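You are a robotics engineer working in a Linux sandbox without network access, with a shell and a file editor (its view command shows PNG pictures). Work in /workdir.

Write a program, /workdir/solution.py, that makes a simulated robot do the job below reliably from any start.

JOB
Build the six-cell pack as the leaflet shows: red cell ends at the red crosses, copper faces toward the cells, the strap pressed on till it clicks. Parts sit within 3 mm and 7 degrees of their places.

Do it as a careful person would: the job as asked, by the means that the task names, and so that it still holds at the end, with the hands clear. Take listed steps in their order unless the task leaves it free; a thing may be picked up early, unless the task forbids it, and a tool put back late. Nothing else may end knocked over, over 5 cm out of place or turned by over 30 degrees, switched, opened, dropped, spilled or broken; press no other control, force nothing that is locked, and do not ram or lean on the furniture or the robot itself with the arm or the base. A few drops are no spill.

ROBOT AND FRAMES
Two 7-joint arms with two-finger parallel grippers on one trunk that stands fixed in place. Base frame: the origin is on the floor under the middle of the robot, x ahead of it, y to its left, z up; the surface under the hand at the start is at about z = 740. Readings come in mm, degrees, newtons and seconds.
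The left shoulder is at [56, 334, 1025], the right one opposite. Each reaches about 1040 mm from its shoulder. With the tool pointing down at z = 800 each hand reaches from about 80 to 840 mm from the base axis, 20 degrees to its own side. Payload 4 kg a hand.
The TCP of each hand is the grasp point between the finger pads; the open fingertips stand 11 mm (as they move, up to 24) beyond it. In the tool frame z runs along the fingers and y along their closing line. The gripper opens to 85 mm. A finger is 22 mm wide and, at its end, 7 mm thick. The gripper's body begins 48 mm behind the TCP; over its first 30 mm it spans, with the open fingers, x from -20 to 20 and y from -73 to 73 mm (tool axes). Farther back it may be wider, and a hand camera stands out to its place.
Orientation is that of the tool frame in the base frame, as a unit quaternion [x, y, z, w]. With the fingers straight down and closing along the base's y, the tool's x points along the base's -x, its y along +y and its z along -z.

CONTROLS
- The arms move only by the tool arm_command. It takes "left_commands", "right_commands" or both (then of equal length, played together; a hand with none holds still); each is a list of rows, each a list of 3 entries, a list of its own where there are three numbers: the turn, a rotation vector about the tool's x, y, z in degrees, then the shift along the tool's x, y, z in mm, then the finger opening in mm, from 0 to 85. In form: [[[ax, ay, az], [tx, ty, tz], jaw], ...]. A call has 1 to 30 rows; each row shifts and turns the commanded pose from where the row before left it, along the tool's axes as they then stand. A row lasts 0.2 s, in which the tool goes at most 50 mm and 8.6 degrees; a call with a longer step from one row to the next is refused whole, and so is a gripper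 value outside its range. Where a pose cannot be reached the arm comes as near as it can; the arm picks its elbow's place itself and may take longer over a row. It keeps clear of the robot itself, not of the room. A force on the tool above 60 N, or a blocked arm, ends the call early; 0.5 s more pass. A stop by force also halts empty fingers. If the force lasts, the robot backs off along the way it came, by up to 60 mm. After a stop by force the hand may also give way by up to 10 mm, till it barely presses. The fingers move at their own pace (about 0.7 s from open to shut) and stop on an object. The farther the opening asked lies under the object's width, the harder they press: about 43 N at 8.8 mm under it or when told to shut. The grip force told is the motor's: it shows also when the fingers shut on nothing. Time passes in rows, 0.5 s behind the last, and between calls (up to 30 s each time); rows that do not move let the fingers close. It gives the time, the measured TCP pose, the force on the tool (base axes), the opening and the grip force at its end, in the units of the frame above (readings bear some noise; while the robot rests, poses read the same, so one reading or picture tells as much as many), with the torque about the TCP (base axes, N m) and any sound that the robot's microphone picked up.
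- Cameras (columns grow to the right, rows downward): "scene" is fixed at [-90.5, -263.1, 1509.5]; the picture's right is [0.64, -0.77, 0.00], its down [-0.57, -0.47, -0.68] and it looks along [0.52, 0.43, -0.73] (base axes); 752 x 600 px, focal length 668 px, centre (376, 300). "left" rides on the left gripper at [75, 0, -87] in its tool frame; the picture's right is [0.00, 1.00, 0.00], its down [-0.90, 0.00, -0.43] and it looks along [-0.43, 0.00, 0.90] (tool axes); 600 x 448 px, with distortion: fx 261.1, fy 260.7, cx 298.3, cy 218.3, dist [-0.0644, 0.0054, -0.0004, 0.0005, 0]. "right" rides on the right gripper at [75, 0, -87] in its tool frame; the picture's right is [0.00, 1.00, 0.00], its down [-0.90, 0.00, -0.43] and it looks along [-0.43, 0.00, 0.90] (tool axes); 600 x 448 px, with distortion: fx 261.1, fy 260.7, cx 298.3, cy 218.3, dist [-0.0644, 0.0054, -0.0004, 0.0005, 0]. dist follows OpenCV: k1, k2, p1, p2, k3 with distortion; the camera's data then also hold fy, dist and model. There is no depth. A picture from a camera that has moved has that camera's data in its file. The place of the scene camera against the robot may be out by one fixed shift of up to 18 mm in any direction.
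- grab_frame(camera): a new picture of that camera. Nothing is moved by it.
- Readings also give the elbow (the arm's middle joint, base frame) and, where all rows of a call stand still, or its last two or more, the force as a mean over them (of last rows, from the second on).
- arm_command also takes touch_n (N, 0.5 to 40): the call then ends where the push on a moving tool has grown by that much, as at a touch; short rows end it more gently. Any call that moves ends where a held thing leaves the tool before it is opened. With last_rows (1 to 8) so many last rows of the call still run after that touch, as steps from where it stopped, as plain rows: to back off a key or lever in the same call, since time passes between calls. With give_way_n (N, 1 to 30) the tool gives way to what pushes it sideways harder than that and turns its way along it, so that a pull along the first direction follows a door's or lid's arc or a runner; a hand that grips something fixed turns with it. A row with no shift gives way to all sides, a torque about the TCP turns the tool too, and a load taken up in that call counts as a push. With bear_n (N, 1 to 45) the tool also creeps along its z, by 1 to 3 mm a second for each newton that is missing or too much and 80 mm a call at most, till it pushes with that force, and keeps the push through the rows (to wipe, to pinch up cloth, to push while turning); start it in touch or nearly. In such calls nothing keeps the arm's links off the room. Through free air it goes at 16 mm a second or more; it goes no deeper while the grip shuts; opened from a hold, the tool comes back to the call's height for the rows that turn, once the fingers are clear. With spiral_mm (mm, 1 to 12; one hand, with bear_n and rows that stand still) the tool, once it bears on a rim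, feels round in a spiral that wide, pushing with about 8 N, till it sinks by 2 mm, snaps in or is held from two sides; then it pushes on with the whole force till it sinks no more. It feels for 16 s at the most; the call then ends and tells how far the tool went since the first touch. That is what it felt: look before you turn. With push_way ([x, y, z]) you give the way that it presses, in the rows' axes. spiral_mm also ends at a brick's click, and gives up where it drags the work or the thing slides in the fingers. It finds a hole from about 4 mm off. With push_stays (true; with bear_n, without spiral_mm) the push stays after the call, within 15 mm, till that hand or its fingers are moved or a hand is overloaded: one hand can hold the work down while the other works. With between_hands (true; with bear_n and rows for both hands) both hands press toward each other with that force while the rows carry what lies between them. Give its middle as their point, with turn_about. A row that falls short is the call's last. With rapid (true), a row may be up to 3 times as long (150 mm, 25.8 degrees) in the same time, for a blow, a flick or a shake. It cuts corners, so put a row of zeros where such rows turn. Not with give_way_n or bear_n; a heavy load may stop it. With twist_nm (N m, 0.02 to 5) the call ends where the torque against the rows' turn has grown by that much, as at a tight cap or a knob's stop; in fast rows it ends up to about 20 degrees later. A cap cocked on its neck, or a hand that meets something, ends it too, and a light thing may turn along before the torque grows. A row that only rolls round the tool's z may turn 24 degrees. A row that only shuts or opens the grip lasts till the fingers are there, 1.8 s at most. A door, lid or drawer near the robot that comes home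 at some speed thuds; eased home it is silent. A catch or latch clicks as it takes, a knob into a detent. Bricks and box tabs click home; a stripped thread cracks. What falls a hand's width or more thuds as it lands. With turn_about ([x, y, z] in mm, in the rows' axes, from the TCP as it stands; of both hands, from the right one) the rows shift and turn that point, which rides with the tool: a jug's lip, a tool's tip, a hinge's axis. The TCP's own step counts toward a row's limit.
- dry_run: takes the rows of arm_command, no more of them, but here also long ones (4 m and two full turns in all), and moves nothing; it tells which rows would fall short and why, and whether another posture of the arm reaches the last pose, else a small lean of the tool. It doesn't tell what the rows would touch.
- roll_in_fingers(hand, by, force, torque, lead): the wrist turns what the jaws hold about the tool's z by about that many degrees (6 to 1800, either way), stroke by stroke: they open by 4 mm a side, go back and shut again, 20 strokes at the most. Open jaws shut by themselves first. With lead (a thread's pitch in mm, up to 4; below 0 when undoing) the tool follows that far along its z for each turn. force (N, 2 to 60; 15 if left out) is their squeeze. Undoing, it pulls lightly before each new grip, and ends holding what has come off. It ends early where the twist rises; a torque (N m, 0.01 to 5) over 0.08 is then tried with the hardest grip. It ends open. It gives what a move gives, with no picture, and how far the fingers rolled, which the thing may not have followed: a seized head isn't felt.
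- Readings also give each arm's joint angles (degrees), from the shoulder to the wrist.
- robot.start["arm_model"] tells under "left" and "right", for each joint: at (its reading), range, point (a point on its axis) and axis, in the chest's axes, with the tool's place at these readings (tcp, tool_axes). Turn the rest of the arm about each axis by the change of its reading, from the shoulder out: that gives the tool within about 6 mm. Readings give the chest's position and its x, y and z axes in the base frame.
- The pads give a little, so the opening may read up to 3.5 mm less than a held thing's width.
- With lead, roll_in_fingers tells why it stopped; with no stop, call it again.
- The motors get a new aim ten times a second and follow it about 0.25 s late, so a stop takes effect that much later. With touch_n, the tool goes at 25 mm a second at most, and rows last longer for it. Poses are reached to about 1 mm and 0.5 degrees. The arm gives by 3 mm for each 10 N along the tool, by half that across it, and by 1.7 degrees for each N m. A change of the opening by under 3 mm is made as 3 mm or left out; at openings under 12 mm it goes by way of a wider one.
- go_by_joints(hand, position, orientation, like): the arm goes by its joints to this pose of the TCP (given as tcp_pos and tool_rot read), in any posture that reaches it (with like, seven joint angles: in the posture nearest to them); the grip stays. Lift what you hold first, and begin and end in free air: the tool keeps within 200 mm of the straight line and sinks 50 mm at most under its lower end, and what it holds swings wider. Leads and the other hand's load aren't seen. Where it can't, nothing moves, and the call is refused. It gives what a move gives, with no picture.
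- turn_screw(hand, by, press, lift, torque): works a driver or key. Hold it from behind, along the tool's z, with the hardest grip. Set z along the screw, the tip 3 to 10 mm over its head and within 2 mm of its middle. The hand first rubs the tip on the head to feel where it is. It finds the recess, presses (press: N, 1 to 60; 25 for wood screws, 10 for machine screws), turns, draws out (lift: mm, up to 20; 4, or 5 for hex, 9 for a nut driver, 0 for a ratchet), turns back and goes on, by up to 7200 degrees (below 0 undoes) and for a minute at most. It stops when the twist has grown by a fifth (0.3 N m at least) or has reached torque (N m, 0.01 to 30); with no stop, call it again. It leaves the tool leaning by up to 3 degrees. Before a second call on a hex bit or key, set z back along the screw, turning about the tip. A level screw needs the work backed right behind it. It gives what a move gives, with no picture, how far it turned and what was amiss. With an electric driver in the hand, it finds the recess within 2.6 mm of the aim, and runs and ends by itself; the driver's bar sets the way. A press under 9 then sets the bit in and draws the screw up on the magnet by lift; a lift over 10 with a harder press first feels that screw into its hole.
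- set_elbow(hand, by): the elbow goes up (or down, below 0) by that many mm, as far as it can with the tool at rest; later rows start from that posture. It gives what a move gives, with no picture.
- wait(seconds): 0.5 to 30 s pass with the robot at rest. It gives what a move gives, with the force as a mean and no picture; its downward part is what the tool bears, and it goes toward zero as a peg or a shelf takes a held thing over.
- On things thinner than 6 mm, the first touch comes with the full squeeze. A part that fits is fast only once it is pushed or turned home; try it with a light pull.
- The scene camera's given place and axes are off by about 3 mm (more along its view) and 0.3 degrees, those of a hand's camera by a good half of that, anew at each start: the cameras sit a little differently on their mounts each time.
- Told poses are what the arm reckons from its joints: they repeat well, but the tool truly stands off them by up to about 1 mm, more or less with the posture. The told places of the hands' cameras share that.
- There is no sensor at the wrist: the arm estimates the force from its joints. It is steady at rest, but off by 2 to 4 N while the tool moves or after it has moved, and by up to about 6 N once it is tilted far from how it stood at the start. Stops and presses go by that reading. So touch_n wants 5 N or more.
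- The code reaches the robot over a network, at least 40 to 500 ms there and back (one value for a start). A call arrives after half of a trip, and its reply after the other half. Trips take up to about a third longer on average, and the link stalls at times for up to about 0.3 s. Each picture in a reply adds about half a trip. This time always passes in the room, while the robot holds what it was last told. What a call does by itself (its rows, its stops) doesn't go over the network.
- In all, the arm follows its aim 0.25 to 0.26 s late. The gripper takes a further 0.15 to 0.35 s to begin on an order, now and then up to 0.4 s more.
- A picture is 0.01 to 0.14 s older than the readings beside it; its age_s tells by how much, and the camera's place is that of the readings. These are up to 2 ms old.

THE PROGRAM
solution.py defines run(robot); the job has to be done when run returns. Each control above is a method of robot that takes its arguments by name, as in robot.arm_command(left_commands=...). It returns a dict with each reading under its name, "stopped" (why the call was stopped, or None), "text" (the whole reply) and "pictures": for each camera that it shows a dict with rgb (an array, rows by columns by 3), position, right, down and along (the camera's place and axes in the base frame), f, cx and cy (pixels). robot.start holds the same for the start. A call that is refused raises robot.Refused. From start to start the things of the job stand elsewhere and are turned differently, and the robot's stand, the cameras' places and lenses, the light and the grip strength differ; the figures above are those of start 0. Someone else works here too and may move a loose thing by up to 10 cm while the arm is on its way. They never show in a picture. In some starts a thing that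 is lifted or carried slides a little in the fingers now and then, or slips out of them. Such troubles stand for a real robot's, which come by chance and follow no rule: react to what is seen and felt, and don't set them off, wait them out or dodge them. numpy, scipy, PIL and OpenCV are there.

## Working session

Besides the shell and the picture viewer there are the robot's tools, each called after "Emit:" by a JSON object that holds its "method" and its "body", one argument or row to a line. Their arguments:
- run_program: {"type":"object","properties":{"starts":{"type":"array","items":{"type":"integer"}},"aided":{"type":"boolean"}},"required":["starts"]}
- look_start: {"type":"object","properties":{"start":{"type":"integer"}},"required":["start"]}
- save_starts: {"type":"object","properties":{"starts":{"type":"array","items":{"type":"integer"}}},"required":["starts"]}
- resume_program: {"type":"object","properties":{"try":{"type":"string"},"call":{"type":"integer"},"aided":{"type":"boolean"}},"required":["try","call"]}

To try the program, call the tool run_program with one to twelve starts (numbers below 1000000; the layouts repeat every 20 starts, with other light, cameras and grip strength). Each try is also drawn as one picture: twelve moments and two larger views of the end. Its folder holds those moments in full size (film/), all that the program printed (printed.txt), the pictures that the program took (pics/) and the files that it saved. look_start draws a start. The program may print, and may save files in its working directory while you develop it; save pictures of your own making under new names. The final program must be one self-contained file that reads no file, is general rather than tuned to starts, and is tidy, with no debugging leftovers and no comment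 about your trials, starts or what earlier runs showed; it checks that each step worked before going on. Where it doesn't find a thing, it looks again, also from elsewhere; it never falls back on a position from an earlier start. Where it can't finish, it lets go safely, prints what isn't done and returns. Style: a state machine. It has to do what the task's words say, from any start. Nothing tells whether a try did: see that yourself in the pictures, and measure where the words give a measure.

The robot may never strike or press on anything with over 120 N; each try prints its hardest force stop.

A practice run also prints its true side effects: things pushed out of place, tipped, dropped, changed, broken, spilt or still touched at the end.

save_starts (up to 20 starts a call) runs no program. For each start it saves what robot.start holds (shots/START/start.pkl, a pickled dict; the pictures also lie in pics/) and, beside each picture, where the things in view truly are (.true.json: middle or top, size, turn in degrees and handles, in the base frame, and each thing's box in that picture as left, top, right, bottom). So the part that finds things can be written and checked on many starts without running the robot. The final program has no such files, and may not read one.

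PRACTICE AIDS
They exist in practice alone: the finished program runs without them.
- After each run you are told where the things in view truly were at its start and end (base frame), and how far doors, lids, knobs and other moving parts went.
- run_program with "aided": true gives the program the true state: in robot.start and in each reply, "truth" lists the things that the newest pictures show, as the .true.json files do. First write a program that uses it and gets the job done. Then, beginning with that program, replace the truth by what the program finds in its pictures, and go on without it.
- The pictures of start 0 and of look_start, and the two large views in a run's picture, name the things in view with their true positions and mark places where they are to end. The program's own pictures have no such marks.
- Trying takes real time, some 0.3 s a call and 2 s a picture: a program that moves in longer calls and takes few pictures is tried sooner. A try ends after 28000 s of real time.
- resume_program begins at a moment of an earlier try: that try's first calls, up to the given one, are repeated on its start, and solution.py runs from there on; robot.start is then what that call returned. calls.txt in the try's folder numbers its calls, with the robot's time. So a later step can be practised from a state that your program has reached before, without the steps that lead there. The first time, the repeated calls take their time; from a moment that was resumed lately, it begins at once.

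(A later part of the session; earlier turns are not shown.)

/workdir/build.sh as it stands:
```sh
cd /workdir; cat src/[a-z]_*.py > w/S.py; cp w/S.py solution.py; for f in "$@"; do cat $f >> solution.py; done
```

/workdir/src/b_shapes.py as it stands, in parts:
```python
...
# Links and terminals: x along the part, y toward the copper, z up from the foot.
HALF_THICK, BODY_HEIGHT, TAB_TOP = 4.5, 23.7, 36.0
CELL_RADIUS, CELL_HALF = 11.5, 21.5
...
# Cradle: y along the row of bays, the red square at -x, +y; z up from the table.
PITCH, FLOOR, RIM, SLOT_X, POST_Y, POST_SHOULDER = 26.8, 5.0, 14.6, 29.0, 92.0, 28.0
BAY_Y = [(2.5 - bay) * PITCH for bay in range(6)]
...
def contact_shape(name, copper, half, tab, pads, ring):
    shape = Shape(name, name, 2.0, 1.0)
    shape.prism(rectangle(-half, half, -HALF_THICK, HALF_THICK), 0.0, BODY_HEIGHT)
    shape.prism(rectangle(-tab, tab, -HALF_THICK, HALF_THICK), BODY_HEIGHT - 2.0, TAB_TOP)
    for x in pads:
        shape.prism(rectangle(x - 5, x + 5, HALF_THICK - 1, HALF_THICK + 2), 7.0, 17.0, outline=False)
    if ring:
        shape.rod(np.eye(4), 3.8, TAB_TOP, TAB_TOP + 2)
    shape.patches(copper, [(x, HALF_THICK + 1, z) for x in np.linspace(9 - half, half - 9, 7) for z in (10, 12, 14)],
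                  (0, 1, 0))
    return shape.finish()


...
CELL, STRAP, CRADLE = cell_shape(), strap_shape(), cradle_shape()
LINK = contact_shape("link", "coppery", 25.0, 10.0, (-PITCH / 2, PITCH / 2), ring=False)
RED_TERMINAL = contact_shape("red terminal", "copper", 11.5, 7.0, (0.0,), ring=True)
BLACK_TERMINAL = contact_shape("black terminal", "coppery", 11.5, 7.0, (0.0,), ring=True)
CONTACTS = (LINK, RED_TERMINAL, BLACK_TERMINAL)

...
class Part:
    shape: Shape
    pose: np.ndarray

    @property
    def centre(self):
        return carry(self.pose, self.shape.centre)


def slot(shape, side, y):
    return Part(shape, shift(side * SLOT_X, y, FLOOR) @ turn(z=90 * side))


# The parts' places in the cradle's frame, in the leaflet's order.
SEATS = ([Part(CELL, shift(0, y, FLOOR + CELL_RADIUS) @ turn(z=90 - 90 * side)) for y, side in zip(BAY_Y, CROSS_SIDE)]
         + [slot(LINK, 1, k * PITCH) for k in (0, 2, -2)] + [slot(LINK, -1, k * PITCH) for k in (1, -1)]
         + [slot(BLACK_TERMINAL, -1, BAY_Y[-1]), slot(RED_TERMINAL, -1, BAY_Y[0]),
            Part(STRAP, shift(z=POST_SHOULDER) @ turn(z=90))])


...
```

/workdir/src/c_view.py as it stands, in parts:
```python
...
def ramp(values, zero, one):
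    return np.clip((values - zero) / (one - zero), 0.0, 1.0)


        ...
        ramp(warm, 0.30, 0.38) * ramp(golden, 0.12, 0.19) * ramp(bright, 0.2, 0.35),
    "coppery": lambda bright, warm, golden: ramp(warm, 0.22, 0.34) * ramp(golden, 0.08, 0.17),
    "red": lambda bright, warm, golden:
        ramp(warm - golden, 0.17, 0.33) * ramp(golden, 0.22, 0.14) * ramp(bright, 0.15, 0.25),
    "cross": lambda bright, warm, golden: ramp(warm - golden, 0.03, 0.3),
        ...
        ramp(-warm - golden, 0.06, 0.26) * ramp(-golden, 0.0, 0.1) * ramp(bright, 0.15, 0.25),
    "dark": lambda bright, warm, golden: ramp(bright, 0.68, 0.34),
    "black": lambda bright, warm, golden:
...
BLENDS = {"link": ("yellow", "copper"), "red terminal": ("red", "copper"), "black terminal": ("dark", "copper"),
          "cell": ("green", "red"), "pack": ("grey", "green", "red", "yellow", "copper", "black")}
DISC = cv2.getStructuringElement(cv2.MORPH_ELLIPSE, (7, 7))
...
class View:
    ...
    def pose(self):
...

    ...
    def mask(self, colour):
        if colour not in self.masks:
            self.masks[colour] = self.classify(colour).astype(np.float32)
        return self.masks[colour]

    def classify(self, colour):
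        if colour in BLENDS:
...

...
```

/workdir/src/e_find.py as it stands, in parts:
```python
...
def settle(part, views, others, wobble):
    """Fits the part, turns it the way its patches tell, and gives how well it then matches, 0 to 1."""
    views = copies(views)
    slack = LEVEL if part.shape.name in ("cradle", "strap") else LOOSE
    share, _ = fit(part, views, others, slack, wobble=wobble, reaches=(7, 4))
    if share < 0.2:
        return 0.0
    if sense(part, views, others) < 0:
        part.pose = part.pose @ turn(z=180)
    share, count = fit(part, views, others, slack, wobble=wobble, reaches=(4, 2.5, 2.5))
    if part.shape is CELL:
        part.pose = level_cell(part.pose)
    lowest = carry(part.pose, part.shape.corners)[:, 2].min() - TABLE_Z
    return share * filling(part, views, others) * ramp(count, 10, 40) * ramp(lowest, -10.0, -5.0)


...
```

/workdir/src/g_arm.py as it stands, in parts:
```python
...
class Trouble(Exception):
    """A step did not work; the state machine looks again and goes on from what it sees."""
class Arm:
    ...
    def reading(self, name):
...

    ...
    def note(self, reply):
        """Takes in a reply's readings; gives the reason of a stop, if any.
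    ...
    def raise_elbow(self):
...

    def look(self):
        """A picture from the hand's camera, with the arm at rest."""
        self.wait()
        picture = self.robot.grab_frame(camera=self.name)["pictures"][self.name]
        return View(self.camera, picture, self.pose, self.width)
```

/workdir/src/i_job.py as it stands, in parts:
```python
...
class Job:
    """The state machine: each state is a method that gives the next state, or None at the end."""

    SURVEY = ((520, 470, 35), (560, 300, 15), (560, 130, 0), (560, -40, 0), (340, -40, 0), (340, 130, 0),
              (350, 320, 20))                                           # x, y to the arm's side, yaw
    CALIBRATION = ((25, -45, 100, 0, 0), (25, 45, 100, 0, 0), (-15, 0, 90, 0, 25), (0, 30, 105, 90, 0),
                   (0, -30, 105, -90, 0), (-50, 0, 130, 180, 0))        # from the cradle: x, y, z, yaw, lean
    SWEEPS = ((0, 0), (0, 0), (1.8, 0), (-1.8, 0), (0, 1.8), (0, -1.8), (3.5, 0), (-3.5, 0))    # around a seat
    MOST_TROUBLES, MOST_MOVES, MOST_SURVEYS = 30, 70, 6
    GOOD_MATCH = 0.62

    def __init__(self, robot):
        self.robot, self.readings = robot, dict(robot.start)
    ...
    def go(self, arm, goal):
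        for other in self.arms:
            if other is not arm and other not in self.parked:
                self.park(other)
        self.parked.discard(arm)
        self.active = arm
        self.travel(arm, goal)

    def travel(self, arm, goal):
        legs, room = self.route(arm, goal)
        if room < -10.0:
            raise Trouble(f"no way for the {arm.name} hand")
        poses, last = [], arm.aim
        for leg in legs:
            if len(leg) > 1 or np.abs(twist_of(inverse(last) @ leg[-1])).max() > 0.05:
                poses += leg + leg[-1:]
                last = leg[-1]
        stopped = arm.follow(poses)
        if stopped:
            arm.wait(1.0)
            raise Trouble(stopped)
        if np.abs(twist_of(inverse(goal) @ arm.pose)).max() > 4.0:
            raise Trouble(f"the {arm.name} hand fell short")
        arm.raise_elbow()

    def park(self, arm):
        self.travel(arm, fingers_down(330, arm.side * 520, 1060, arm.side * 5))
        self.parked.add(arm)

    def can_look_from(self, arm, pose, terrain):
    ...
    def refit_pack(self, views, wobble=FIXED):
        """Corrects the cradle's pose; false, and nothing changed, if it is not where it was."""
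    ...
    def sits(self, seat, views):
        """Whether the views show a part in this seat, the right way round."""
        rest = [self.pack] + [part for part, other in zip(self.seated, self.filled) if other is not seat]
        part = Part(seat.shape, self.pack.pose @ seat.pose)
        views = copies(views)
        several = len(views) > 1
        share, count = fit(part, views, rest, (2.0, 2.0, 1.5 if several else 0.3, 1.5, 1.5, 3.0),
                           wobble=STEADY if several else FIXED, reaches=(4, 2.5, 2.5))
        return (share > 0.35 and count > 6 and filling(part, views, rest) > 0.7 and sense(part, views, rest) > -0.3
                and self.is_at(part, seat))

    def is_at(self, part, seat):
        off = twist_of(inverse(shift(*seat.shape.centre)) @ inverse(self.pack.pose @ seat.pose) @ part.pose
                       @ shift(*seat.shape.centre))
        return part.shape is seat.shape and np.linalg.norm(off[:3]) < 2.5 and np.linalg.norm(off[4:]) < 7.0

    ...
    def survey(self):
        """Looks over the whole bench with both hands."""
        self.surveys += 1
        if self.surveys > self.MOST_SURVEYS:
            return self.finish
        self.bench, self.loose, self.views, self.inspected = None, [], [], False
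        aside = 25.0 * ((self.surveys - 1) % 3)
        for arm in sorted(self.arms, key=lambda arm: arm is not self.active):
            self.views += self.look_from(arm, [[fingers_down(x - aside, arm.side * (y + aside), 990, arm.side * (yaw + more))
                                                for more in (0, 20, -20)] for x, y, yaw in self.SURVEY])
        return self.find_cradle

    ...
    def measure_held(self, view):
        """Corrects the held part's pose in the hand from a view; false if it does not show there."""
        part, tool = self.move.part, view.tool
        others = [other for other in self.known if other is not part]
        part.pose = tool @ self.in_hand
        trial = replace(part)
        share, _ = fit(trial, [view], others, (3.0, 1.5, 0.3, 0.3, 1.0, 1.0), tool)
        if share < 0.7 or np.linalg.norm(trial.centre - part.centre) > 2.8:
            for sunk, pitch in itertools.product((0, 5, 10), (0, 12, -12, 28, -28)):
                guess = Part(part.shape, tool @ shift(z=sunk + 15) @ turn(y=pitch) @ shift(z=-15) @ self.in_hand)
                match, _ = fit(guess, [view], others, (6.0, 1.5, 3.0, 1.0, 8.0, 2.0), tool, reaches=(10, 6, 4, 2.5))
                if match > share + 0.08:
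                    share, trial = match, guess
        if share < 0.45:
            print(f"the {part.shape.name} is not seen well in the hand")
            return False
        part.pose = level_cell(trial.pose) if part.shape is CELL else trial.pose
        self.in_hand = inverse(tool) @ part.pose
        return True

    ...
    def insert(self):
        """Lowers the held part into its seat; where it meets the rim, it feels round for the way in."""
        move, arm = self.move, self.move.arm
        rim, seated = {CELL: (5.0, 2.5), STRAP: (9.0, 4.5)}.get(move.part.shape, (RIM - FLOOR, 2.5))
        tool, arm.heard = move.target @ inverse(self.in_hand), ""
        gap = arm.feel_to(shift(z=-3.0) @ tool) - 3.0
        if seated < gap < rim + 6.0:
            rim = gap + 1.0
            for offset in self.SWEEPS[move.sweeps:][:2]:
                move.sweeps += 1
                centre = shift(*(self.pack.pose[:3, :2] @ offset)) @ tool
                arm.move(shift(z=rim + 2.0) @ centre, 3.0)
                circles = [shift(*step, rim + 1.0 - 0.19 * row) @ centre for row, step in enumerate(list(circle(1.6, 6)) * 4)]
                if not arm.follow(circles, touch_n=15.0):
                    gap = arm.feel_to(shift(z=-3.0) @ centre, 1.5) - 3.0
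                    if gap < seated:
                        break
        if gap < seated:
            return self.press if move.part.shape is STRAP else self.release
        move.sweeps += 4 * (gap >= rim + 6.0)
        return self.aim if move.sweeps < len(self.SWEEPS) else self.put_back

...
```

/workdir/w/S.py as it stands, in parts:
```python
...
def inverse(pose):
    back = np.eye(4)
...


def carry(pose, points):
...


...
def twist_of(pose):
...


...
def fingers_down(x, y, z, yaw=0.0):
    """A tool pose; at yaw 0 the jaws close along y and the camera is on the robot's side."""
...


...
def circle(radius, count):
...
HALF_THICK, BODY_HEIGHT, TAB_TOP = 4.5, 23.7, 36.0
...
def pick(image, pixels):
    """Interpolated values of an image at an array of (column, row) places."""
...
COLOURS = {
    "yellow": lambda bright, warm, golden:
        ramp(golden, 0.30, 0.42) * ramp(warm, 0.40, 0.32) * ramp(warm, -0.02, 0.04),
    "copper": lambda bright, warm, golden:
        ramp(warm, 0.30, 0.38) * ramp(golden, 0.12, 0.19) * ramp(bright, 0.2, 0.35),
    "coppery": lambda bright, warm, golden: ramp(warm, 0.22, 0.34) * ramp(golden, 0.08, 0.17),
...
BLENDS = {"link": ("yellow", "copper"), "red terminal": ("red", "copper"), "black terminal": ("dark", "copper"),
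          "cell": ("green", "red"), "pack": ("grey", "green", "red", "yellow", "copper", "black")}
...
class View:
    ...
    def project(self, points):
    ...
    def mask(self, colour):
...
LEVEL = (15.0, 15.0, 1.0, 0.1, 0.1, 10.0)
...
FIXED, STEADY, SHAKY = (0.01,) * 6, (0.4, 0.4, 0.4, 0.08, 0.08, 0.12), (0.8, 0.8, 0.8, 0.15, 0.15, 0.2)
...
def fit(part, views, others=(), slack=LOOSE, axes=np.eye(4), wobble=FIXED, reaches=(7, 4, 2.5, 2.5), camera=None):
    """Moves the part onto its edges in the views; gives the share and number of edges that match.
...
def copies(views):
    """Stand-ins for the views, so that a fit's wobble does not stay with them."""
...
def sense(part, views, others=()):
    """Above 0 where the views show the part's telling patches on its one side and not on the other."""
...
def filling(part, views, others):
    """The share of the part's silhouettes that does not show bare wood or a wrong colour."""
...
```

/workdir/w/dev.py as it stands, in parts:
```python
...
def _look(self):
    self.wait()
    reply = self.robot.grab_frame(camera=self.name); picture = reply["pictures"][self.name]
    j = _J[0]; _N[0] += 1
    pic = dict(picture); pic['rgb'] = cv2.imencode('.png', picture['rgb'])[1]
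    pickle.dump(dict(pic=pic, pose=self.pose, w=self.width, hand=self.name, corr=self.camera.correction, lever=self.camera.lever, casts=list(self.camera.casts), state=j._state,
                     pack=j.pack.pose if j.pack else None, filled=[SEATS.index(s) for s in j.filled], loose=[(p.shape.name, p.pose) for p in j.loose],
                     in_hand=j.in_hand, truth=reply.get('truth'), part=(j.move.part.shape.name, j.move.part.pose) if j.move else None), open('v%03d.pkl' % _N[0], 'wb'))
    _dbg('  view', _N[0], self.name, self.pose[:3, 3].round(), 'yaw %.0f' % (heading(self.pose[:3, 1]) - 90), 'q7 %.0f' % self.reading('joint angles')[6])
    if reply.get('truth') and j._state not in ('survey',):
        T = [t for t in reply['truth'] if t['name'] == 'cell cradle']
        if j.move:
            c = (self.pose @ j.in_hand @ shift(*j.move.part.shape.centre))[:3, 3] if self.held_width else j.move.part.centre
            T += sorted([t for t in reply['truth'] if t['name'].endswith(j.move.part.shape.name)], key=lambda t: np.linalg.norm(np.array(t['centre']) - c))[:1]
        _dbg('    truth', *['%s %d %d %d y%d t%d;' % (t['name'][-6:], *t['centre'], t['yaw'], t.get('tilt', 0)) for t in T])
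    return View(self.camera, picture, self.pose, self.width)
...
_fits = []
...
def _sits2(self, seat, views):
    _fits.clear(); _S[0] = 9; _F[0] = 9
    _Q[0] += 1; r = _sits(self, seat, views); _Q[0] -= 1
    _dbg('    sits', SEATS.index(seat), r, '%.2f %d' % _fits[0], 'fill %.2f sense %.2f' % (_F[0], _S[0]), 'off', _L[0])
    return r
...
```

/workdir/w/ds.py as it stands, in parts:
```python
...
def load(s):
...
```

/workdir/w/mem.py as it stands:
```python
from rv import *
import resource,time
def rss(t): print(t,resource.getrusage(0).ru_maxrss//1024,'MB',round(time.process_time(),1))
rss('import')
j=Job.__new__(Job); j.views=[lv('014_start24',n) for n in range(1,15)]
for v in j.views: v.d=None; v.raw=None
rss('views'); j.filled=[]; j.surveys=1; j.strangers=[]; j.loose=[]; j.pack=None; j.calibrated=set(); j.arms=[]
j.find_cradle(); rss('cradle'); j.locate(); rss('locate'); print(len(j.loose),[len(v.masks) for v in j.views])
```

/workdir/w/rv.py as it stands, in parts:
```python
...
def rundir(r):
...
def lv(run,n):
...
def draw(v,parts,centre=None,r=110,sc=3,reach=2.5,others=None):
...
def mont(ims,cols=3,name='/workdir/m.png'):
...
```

View /workdir/m.png

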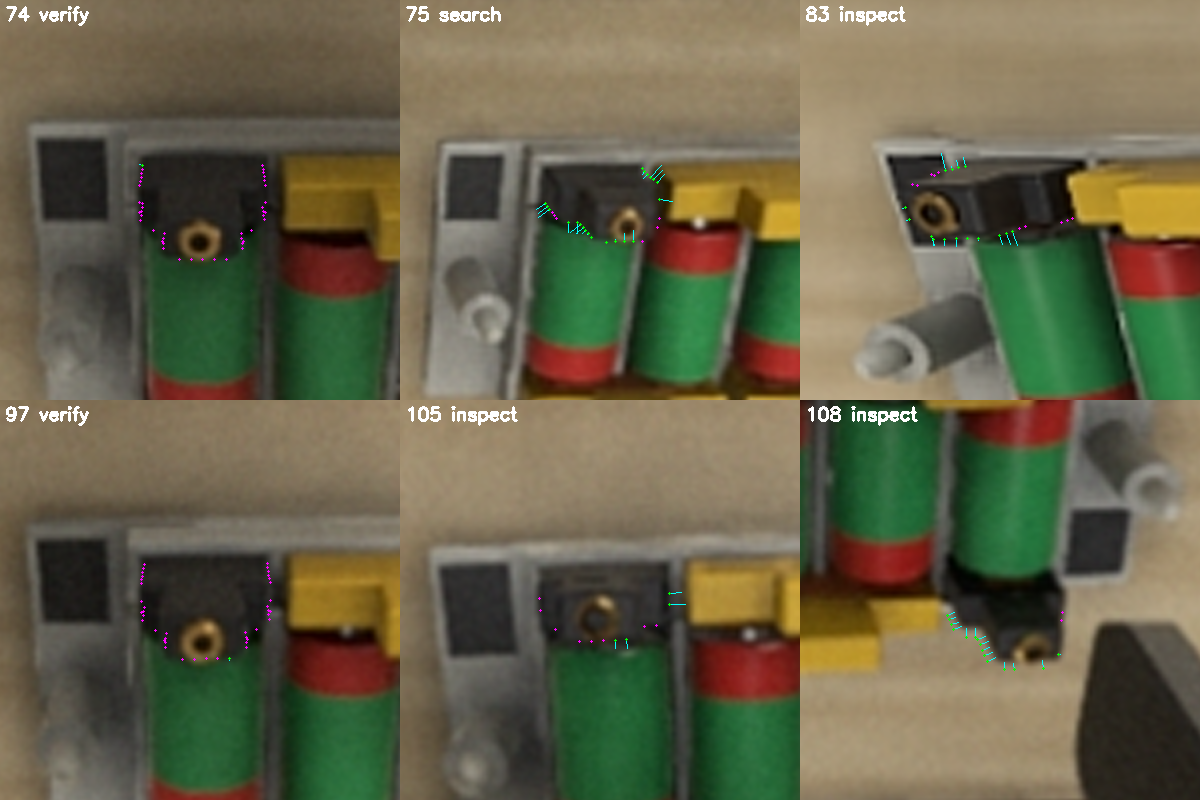

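```bash
cd /workdir; cat > w/ed.py <<'E'
def sub(f,a,b):
    f='/workdir/'+f; s=open(f).read(); assert s.count(a)==1,(f,a,s.count(a)); open(f,'w').write(s.replace(a,b))
E
cd w; python - <<'E'
from ed import sub
sub('src/c_view.py','''    "coppery": lambda bright, warm, golden: ramp(warm, 0.22, 0.34) * ramp(golden, 0.08, 0.17),
''','''    "coppery": lambda bright, warm, golden:
        ramp(warm, 0.22, 0.34) * ramp(golden, 0.08, 0.17) * ramp(warm - golden, -0.18, -0.02),
''')
sub('src/c_view.py','"dark": lambda bright, warm, golden: ramp(bright, 0.68, 0.34),','"dark": lambda bright, warm, golden: ramp(bright, 0.68, 0.34) * ramp(warm, -0.35, -0.15),')
sub('src/c_view.py','''            self.masks[colour] = self.classify(colour).astype(np.float32)
        return self.masks[colour]
''','''            self.masks[colour] = cv2.convertScaleAbs(self.classify(colour), alpha=255.0)
        return self.masks[colour] / np.float32(255.0)
''')
sub('src/e_find.py','''    if sense(part, views, others) < 0:''','''    if sense(part, views, others) < -0.03:''')
sub('src/i_job.py','(3.0, 1.5, 0.3, 0.3, 1.0, 1.0), tool)','(0.9, 1.0, 3.5, 0.3, 1.0, 1.0), tool)')
sub('src/i_job.py','if share < 0.7 or np.linalg.norm(trial.centre - part.centre) > 2.8:','if share < 0.68 or np.linalg.norm(trial.centre - part.centre) > 5.0:')
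sub('src/i_job.py','STRAP: (9.0, 4.5)}','STRAP: (9.0, 6.0)}')
sub('src/b_shapes.py','14.6, 29.0, 92.0','14.6, 28.75, 92.0')
E
cd ..; bash build.sh; cd w; python mem.py; cat > t5.py <<'E'
# sits on all seats in verify / inspect views: rates for filled and empty seats
from rv import *
import os
def job(v,filled):
    j=Job.__new__(Job); j.pack=Part(CRADLE,v.pack.pose.copy()); j.filled=list(filled); j.loose=v.loose; return j
F=[]; _f=S.fit
def ff(*a,**k):
    r=_f(*a,**k); F.append(r); return r
S.fit=ff
for run in sys.argv[1:]:
    ins=[]
    for n in range(15,230):
        f='%s/v%03d.pkl'%(rundir(run),n)
        if not os.path.exists(f): break
        d=pickle.load(open(f,'rb'))
        if d['state']=='inspect': ins.append(lv(run,n))
        if d['state']!='verify': continue
        v=lv(run,n); k=len(v.filled); j=job(v,SEATS[:k+1]); j.refit_pack([v])
        r=j.sits(SEATS[k],[v]); out='%d:%s%.2f/%d'%(k,'' if r else 'NO',*F[-1])
        for e in range(k+1,13):
            if j.sits(SEATS[e],[v]): out+=' FALSE%d %.2f/%d'%(e,*F[-1])
        print(out,end='  ')
    j=job(ins[-1],SEATS[:13]); j.refit_pack(ins[-4:],STEADY); print('\n  inspect',end=' ')
    for k in range(13):
        r=j.sits(SEATS[k],ins[-4:]); print('%d:%s%.2f/%d'%(k,'' if r else 'NO',*F[-1]),end=' ')
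    print()
E
python t5.py 014_start24 014_start29 014_start31
```

```text
import 82 MB 0.6
views 250 MB 1.2
cradle 320 MB 7.0
locate 359 MB 18.3
14 [19, 19, 19, 19, 19, 19, 19, 19, 19, 19, 19, 19, 19, 19]
0:0.64/23  1:0.81/29  2:0.94/15  3:0.85/29  4:0.88/14  5:0.92/33  6:0.92/44  7:0.92/36  8:0.97/38  9:0.82/41  10:0.79/31  11:NO0.09/4  12:0.62/26  13:0.94/171  
  inspect 0:0.78/92 1:0.76/34 2:0.47/37 3:0.47/36 4:0.58/36 5:0.82/92 6:0.91/107 7:0.95/133 8:0.96/135 9:0.79/119 10:0.78/119 11:0.42/35 12:0.45/39 
0:0.81/29  1:0.82/28  2:0.81/13  3:0.88/30  4:0.75/12  5:0.69/25  6:0.98/47  7:0.95/36 FALSE11 0.38/11  8:0.93/37  9:0.79/38  10:0.77/30  11:NO0.10/4  12:0.63/26  13:0.85/157  
  inspect 0:0.79/93 1:0.59/36 2:0.55/37 3:0.49/38 4:0.57/36 5:0.84/101 6:0.91/102 7:0.96/136 8:0.93/129 9:0.82/122 10:0.81/123 11:0.41/36 12:0.44/38 
0:0.77/27  1:0.83/30  2:0.62/10  3:0.81/29  4:0.81/13  5:0.86/31  6:0.92/44  7:0.95/36  8:0.87/34  9:0.81/39  10:0.78/32  11:NO0.16/7  12:0.48/21  13:0.94/171  
  inspect 0:0.77/88 1:0.73/32 2:0.47/37 3:0.64/36 4:0.73/32 5:0.82/93 6:0.94/107 7:0.96/135 8:0.92/128 9:0.77/113 10:0.78/115 11:0.44/38 12:0.48/40 
```

```bash
cd /workdir/w; cat > t4.py <<'E'
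from rv import *
ims=[]
for run,n,k in (('014_start24',74,11),('014_start29',58,11),('014_start31',108,12)):
    v=lv(run,n); v.pack.shape=CRADLE
    seated=[Part(s.shape,v.pack.pose@s.pose) for s in SEATS[:k+1]]
    fit(v.pack,[v],seated,LEVEL)
    seated=[Part(s.shape,v.pack.pose@s.pose) for s in SEATS[:k+1]]
    p=seated[-1]
    ims.append(draw(v,[p],p.centre,40,4,others=seated+[v.pack]))
    rgb=v.rgb
    for m in (p.shape.colour,p.shape.spot_colour):
        v.rgb=np.dstack([v.mask(m)*v.level*1.4]*3); ims.append(draw(v,[],p.centre,40,4))
mont(ims)
E
python t4.py
```

```text
(no output)
```

View /workdir/m.png

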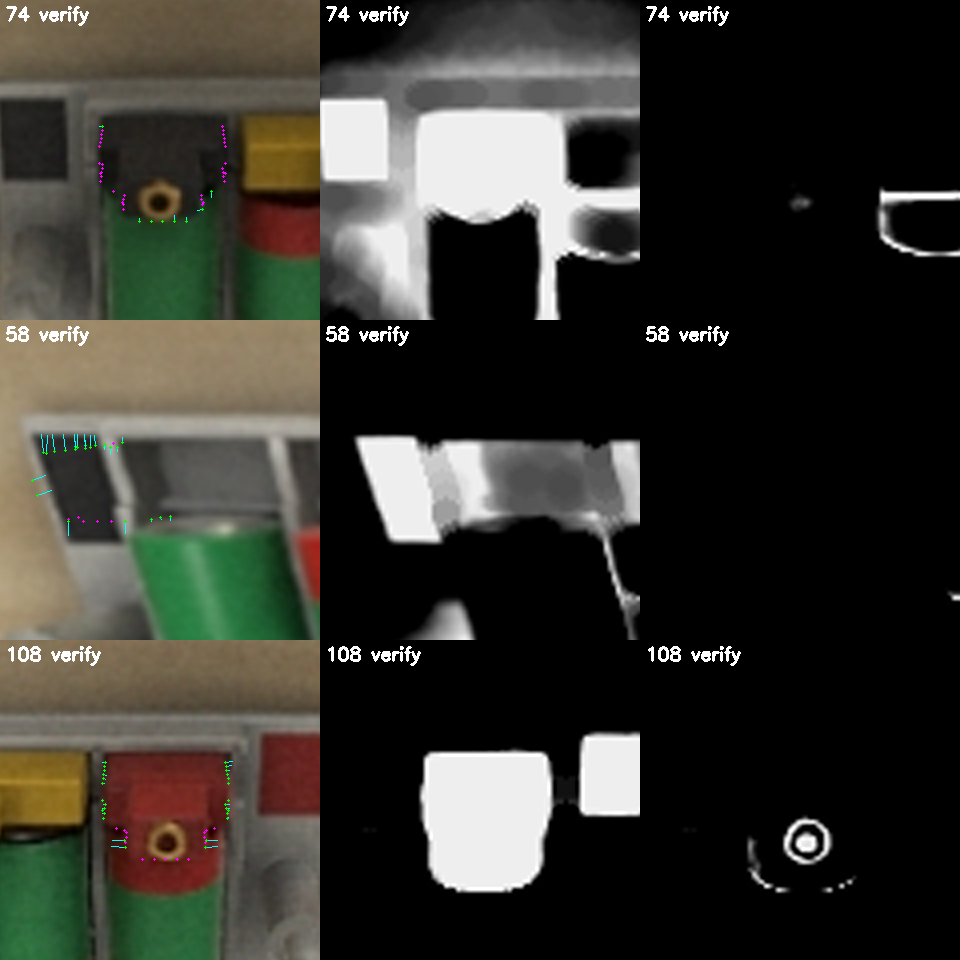

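```bash
cd /workdir/w; cat > t6.py <<'E'
from rv import *
import os
np.set_printoptions(suppress=True,precision=2,linewidth=190)
S.COLOURS['brass']=lambda b,w,g: ramp(g,0.16,0.26)*ramp(w,0.06,0.14)*ramp(b,0.2,0.35)
S.BLENDS['ring']=('brass',)
for run in ['013_start0','013_start6','014_start24','014_start29','014_start31']:
    for n in range(55,130):
        f='%s/v%03d.pkl'%(rundir(run),n)
        if not os.path.exists(f): break
        d=pickle.load(open(f,'rb'))
        if d['state'] not in('verify','inspect') or len(d['filled'])<10: continue
        v=lv(run,n); k=len(v.filled)+(d['state']=='verify'); v.pack.shape=CRADLE
        fit(v.pack,[v],[Part(s.shape,v.pack.pose@s.pose) for s in SEATS[:k]],LEVEL)
        out=''
        for e in (11,12):
            pose=v.pack.pose@SEATS[e].pose
            ring=v.project(carry(pose,np.c_[circle(2.9,12),np.full(12,TAB_TOP+2)]))
            mid=v.project(carry(pose,np.c_[circle(2.0,8),np.full(8,TAB_TOP+2)]))
            out+='  %s %s ring %.2f fill %.2f clear %.1f'%('IN ' if e<k else 'out',np.array([np.median(pick(t,ring)) for t in v.tints]),pick(v.mask('ring'),mid).mean(),filling(Part(SEATS[e].shape,pose),[v],[v.pack]),pick(v.clear,mid).mean())
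        if run[:3]=='014' or d['state']=='verify': print(run[-2:],n,d['state'][:3],out)
E
python t6.py
```

```text
t0 88 ver   out [ 0.57 -0.44  0.4 ] ring 0.00 fill 0.86 clear 1.0  out [1.05 0.04 0.03] ring 0.00 fill 0.14 clear 1.0
t0 92 ver   IN  [0.65 0.2  0.33] ring 1.00 fill 1.00 clear 1.0  out [1.17 0.05 0.05] ring 0.00 fill 0.15 clear 1.0
t0 99 ver   IN  [0.69 0.2  0.26] ring 0.93 fill 0.89 clear 1.0  IN  [0.79 0.36 0.26] ring 0.99 fill 1.00 clear 1.0
t0 107 ver   IN  [0.73 0.19 0.29] ring 1.00 fill 0.94 clear 1.0  IN  [0.82 0.38 0.23] ring 0.97 fill 0.95 clear 1.0
t6 72 ver   out [ 0.49 -0.46  0.4 ] ring 0.00 fill 0.94 clear 1.0  out [0.87 0.04 0.06] ring 0.00 fill 0.14 clear 1.0
t6 88 ver   IN  [0.61 0.19 0.31] ring 0.98 fill 1.00 clear 1.0  out [1.21 0.03 0.07] ring 0.00 fill 0.15 clear 1.0
t6 96 ver   IN  [0.57 0.17 0.24] ring 0.95 fill 0.94 clear 1.0  IN  [0.64 0.33 0.24] ring 0.97 fill 1.00 clear 1.0
t6 104 ver   IN  [0.55 0.19 0.28] ring 1.00 fill 0.98 clear 1.0  IN  [0.77 0.39 0.2 ] ring 0.83 fill 0.91 clear 1.0
24 70 ver   out [ 0.54 -0.45  0.4 ] ring 0.00 fill 0.92 clear 1.0  out [1.07 0.02 0.05] ring 0.00 fill 0.15 clear 1.0
24 74 ver   IN  [0.54 0.19 0.31] ring 0.97 fill 0.99 clear 1.0  out [0.94 0.03 0.07] ring 0.00 fill 0.18 clear 1.0
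24 81 ver   IN  [0.58 0.19 0.28] ring 0.94 fill 0.93 clear 1.0  IN  [0.76 0.34 0.24] ring 0.98 fill 1.00 clear 1.0
24 82 ins   IN  [0.42 0.15 0.26] ring 0.98 fill 1.00 clear 1.0  IN  [0.92 0.46 0.21] ring 0.72 fill 0.91 clear 1.0
24 83 ins   IN  [0.48 0.18 0.27] ring 1.00 fill 0.93 clear 1.0  IN  [0.75 0.39 0.22] ring 0.84 fill 1.00 clear 1.0
24 84 ins   IN  [0.56 0.18 0.29] ring 0.82 fill 0.99 clear 1.0  IN  [0.83 0.43 0.19] ring 0.74 fill 0.96 clear 1.0
24 85 ins   IN  [0.64 0.16 0.24] ring 0.91 fill 0.71 clear 1.0  IN  [0.89 0.36 0.19] ring 0.57 fill 0.94 clear 1.0
24 89 ver   IN  [0.51 0.19 0.28] ring 0.97 fill 0.98 clear 1.0  IN  [0.87 0.4  0.23] ring 0.86 fill 0.95 clear 1.0
29 93 ver   out [ 0.61 -0.48  0.39] ring 0.00 fill 0.78 clear 1.0  out [1.   0.06 0.04] ring 0.00 fill 0.15 clear 1.0
29 97 ver   IN  [0.64 0.19 0.32] ring 1.00 fill 1.00 clear 1.0  out [1.11 0.04 0.05] ring 0.00 fill 0.17 clear 1.0
29 104 ver   IN  [0.56 0.21 0.31] ring 0.98 fill 0.92 clear 1.0  IN  [0.72 0.35 0.28] ring 1.00 fill 1.00 clear 1.0
29 105 ins   IN  [0.41 0.18 0.23] ring 0.81 fill 1.00 clear 1.0  IN  [0.79 0.45 0.23] ring 0.88 fill 0.90 clear 1.0
29 106 ins   IN  [0.5  0.22 0.31] ring 1.00 fill 0.90 clear 1.0  IN  [0.69 0.37 0.22] ring 0.76 fill 1.00 clear 1.0
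29 107 ins   IN  [0.56 0.2  0.29] ring 0.98 fill 0.99 clear 1.0  IN  [0.81 0.42 0.22] ring 0.97 fill 0.97 clear 1.0
29 108 ins   IN  [0.71 0.15 0.24] ring 0.84 fill 0.74 clear 1.0  IN  [0.9  0.33 0.19] ring 0.54 fill 0.92 clear 1.0
29 112 ver   IN  [0.57 0.21 0.31] ring 1.00 fill 0.98 clear 1.0  IN  [0.8  0.4  0.24] ring 0.98 fill 0.94 clear 1.0
31 97 ver   out [ 0.53 -0.5   0.39] ring 0.00 fill 0.93 clear 1.0  out [0.83 0.03 0.06] ring 0.00 fill 0.16 clear 1.0
31 101 ver   IN  [0.61 0.18 0.29] ring 0.97 fill 1.00 clear 1.0  out [0.89 0.03 0.07] ring 0.00 fill 0.17 clear 1.0
31 108 ver   IN  [0.65 0.18 0.27] ring 1.00 fill 0.93 clear 1.0  IN  [0.77 0.31 0.25] ring 1.00 fill 1.00 clear 1.0
31 109 ins   IN  [0.53 0.17 0.26] ring 1.00 fill 1.00 clear 1.0  IN  [0.7  0.43 0.22] ring 0.86 fill 0.90 clear 1.0
31 110 ins   IN  [0.61 0.19 0.27] ring 1.00 fill 0.89 clear 1.0  IN  [0.64 0.4  0.22] ring 0.85 fill 1.00 clear 1.0
31 111 ins   IN  [0.62 0.15 0.27] ring 0.93 fill 0.99 clear 1.0  IN  [0.77 0.39 0.21] ring 0.88 fill 0.96 clear 1.0
31 112 ins   IN  [0.83 0.14 0.23] ring 0.87 fill 0.74 clear 1.0  IN  [0.81 0.33 0.2 ] ring 0.68 fill 0.93 clear 1.0
31 116 ver   IN  [0.6  0.18 0.28] ring 1.00 fill 0.97 clear 1.0  IN  [0.77 0.36 0.23] ring 0.95 fill 0.94 clear 1.0
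```

```bash
cd /workdir/w; python - <<'E'
from ed import sub
sub('src/c_view.py','''    "red": lambda''','''    "brass": lambda bright, warm, golden:
        ramp(warm, 0.06, 0.14) * ramp(golden, 0.15, 0.23) * ramp(bright, 0.2, 0.35),
    "red": lambda''')
sub('src/c_view.py','''"cell": ("green", "red"), "pack"''','''"ring": ("brass",), "cell": ("green", "red"), "pack"''')
sub('src/i_job.py','''        views = copies(views)
        several = len(views) > 1
        share, count = fit(part, views, rest, (2.0, 2.0, 1.5 if several else 0.3, 1.5, 1.5, 3.0),
                           wobble=STEADY if several else FIXED, reaches=(4, 2.5, 2.5))
        return (share > 0.35 and count > 6 and filling(part, views, rest) > 0.7 and sense(part, views, rest) > -0.3
                and self.is_at(part, seat))
''','''        views = copies(views)
        if seat.shape in TERMINALS:
            ring = carry(part.pose, np.c_[circle(2.0, 8), np.full(8, RING_TOP)])
            in_place = np.median([pick(view.mask("ring"), view.project(ring)).mean() for view in views]) > 0.55
        else:
            several = len(views) > 1
            share, count = fit(part, views, rest, (2.0, 2.0, 1.5 if several else 0.3, 1.5, 1.5, 3.0),
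                               wobble=STEADY if several else FIXED, reaches=(4, 2.5, 2.5))
            in_place = share > 0.35 and count > 6 and self.is_at(part, seat)
        return in_place and filling(part, views, rest) > 0.7 and sense(part, views, rest) > -0.3
''')
sub('src/b_shapes.py','HALF_THICK, BODY_HEIGHT, TAB_TOP = 4.5, 23.7, 36.0','HALF_THICK, BODY_HEIGHT, TAB_TOP, RING_TOP = 4.5, 23.7, 36.0, 38.0')
sub('src/b_shapes.py','3.8, TAB_TOP, TAB_TOP + 2)','3.8, TAB_TOP, RING_TOP)')
sub('src/b_shapes.py','CONTACTS = (LINK, RED_TERMINAL, BLACK_TERMINAL)','TERMINALS = (RED_TERMINAL, BLACK_TERMINAL)\nCONTACTS = (LINK,) + TERMINALS')
sub('src/i_job.py','(350, 320, 20))                                           #','(375, 390, 30))                                           #')
sub('src/i_job.py','''[[fingers_down(x - aside, arm.side * (y + aside), 990, arm.side * (yaw + more))
                                                for more in (0, 20, -20)] for x, y, yaw in self.SURVEY])''','''[
                [fingers_down(x, arm.side * (y + aside), 990 - aside, arm.side * (yaw + more)) for more in (0, 20, -20)]
                for x, y, yaw in self.SURVEY])''')
sub('src/i_job.py','aside = 25.0 * ((self.surveys - 1) % 3)','aside = 20.0 * ((self.surveys - 1) % 3)')
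sub('src/i_job.py','''            if other is not arm and other not in self.parked:
                self.park(other)
        self.parked.discard(arm)
        self.active = arm
        self.travel(arm, goal)
''','''            if other not in self.parked and (other is not arm or arm.wound):
                self.park(other)
        self.parked.discard(arm)
        self.active = arm
        self.travel(arm, goal)
        if np.abs(twist_of(inverse(goal) @ arm.pose)).max() > 4.0:
            raise Trouble(f"the {arm.name} hand fell short")
        arm.raise_elbow()
''')
sub('src/i_job.py','''            raise Trouble(stopped)
        if np.abs(twist_of(inverse(goal) @ arm.pose)).max() > 4.0:
            raise Trouble(f"the {arm.name} hand fell short")
        arm.raise_elbow()

    def park(self, arm):
        self.travel(arm, fingers_down(330, arm.side * 520, 1060, arm.side * 5))
        self.parked.add(arm)
''','''            raise Trouble(stopped)

    def park(self, arm):
        place = fingers_down(420, arm.side * 560, 1010, arm.side * 65)
        self.travel(arm, place)
        if arm.wound:
            arm.unwind(place)
        self.parked.add(arm)
''')
sub('src/g_arm.py','''    def look(self):''','''    @property
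    def wound(self):
        """Whether the shoulder has tipped over backward, where its first joint soon comes to its end."""
        swing, lift = self.reading("joint angles")[:2]
        return abs(swing) > 125.0 or lift < -15.0

    def unwind(self, pose):
        try:
            self.note(self.robot.go_by_joints(
                hand=self.name, position=pose[:3, 3].tolist(), like=self.robot.start[f"{self.name}_joint angles"],
                orientation=Rotation.from_matrix(pose[:3, :3]).as_quat().tolist()))
        except self.robot.Refused as refusal:
            print(f"the {self.name} arm stays wound up: {refusal}")

    def look(self):''')
sub('w/dev.py',"'q7 %.0f' % self.reading('joint angles')[6])","'q %.0f %.0f %.0f' % tuple(np.array(self.reading('joint angles'))[[0, 1, 6]]))")
sub('w/dev.py',"_fits.clear(); _S[0] = 9;","_fits.clear(); _fits.append((0, 0)); _S[0] = 9;")
sub('w/dev.py',"'%.2f %d' % _fits[0], 'fill","'%.2f %d' % _fits[-1], 'fill")
E
cat > x3.py <<'E'
def run(robot):
    j = Job(robot); r, l = j.arms; j.parked.add(r)
    robot.start['left_joint angles'] = [-32.2, 38.3, -61.5, 86.0, 34.1, 76.0, 147.5]
    print(l.wound, l.reading('joint angles'))
    j.park(l)
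    print(j.readings['text'][:700])
    for g in ((560, 130, 990), (560, -40, 990), (340, 130, 990), (375, 390, 990, 30)):
        j.go(l, fingers_down(*g)); print(l.wound, l.reading('joint angles'), j.readings['clock'])
    j.park(l); print(l.wound, l.reading('joint angles'), j.readings['clock'])
E
cd ..; bash build.sh w/x3.py; python w/lint.py
```

```text
undefined {}
attr? {}
unused []
long [358, 421, 726, 1129, 1401, 1508, 1558, 1581, 1788] lines 1897
```

Emit:
{"method": "resume_program", "body": {
  "try": "014_start27",
  "call": 36
}}

```text
start 27: the program ran to its end; ended at 105 s after 7 calls; force stops 0; side effects: none; picture: runs/016_start27/film.png
truly, at the start (base frame, mm): green cell middle [454.0, 141.0, 759.0], turned -84.0 degrees; green cell middle [459.0, 96.0, 759.0], turned -84.0 degrees; green cell middle [464.0, 50.0, 759.0], turned -84.0 degrees; green cell middle [468.0, 4.0, 759.0], turned -84.0 degrees; green cell middle [473.0, -42.0, 759.0], turned -84.0 degrees; green cell middle [477.0, -84.0, 759.0], turned -84.0 degrees; cell link middle [454.0, 180.0, 750.0], turned -2.0 degrees; cell link middle [377.0, 118.0, 758.0], turned -5.0 degrees; cell link middle [505.0, 272.0, 763.0], turned -103.0 degrees; cell link middle [412.0, 251.0, 766.0], turned -122.0 degrees; cell link middle [592.0, -224.0, 745.0], turned -173.0 degrees; red terminal middle [603.0, -277.0, 759.0], turned -142.0 degrees; black terminal middle [462.0, -231.0, 759.0], turned 171.0 degrees; cell strap middle [333.0, -92.0, 749.0], turned 83.0 degrees; terminal board middle [532.0, -161.0, 746.0], turned -88.0 degrees; body post middle [488.0, 339.0, 778.0], turned -90.0 degrees
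truly, at the end (base frame, mm): green cell middle [454.0, 141.0, 759.0], turned -84.0 degrees; green cell middle [459.0, 96.0, 759.0], turned -84.0 degrees; green cell middle [464.0, 50.0, 759.0], turned -84.0 degrees; green cell middle [468.0, 4.0, 759.0], turned -84.0 degrees; green cell middle [473.0, -42.0, 759.0], turned -84.0 degrees; green cell middle [477.0, -84.0, 759.0], turned -84.0 degrees; cell link middle [454.0, 180.0, 750.0], turned -2.0 degrees; cell link middle [377.0, 118.0, 758.0], turned -5.0 degrees; cell link middle [505.0, 272.0, 763.0], turned -103.0 degrees; cell link middle [412.0, 251.0, 766.0], turned -122.0 degrees; cell link middle [592.0, -224.0, 745.0], turned -173.0 degrees; red terminal middle [603.0, -277.0, 759.0], turned -142.0 degrees; black terminal middle [462.0, -231.0, 759.0], turned 171.0 degrees; cell strap middle [333.0, -92.0, 749.0], turned 83.0 degrees; pack strap middle [388.0, 553.0, 749.0], turned -90.0 degrees; steering servo middle [368.0, 413.0, 762.0], turned -90.0 degrees
True [173.2, -42.0, 127.0, 71.3, 32.5, 82.0, 137.0]
clock: 90.3
left_tcp_pos: [419.9, 560.0, 1010.4]
left_tool_rot: [-0.536, 0.844, 0.003, -0.001]
left_force: [-0.5, 2.5, -0.7]
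left_wrist_torque: [-0.43, -0.06, 0.11]
left_gripper_width: 85.2
left_grip_force: 0.0
left_joint angles: [-55.9, 21.5, -33.2, 90.4, 12.5, 71.8, 135.9]
left_elbow: [139.2, 459.0, 1418.1]
right_tcp_pos: [330.8, -519.7, 1059.8]
right_tool_rot: [0.045, 0.999, 0.0, -0.002]
right_force: [0.4, -0.1, 0.1]
right_wrist_torque: [-0.12, 0.13, 0.07]
right_gripper_width: 85.2
right_grip_force: 0.0
right_joint angles: [-28.8, 3.4, 6.8, 100.5, -0.4, 76.3, -149.3]
right_elbow: [80.1, -347.2, 1445.2]
chest position: [0.0, 0.2, 1024.9]
chest axes: [[1.0, 0.0, 0.0], [0.0, 1.0, 0.0], [0.0,
False [-1.3, 41.1, -46.4, 69.1, 28.8, 81.2, 137.9] 94.5
False [23.1, 52.2, -41.7, 44.0, 31.7, 91.9, 129.2] 96.6
False [-10.7, 16.5, -57.3, 106.5, 15.2, 65.3, 127.9] 99.9
False [-47.8, 8.8, -41.7, 110.6, 6.7, 63.0, 153.4] 102.4
False [-54.1, 21.0, -30.3, 90.6, 11.3, 71.4, 136.8] 104.5
```

```bash
cd /workdir; bash build.sh w/dev.py; (while true; do free -m | awk 'NR==2{print $3}'; sleep 10; done > /tmp/mem.log 2>&1 &) ; echo ok
```

```text
ok
```

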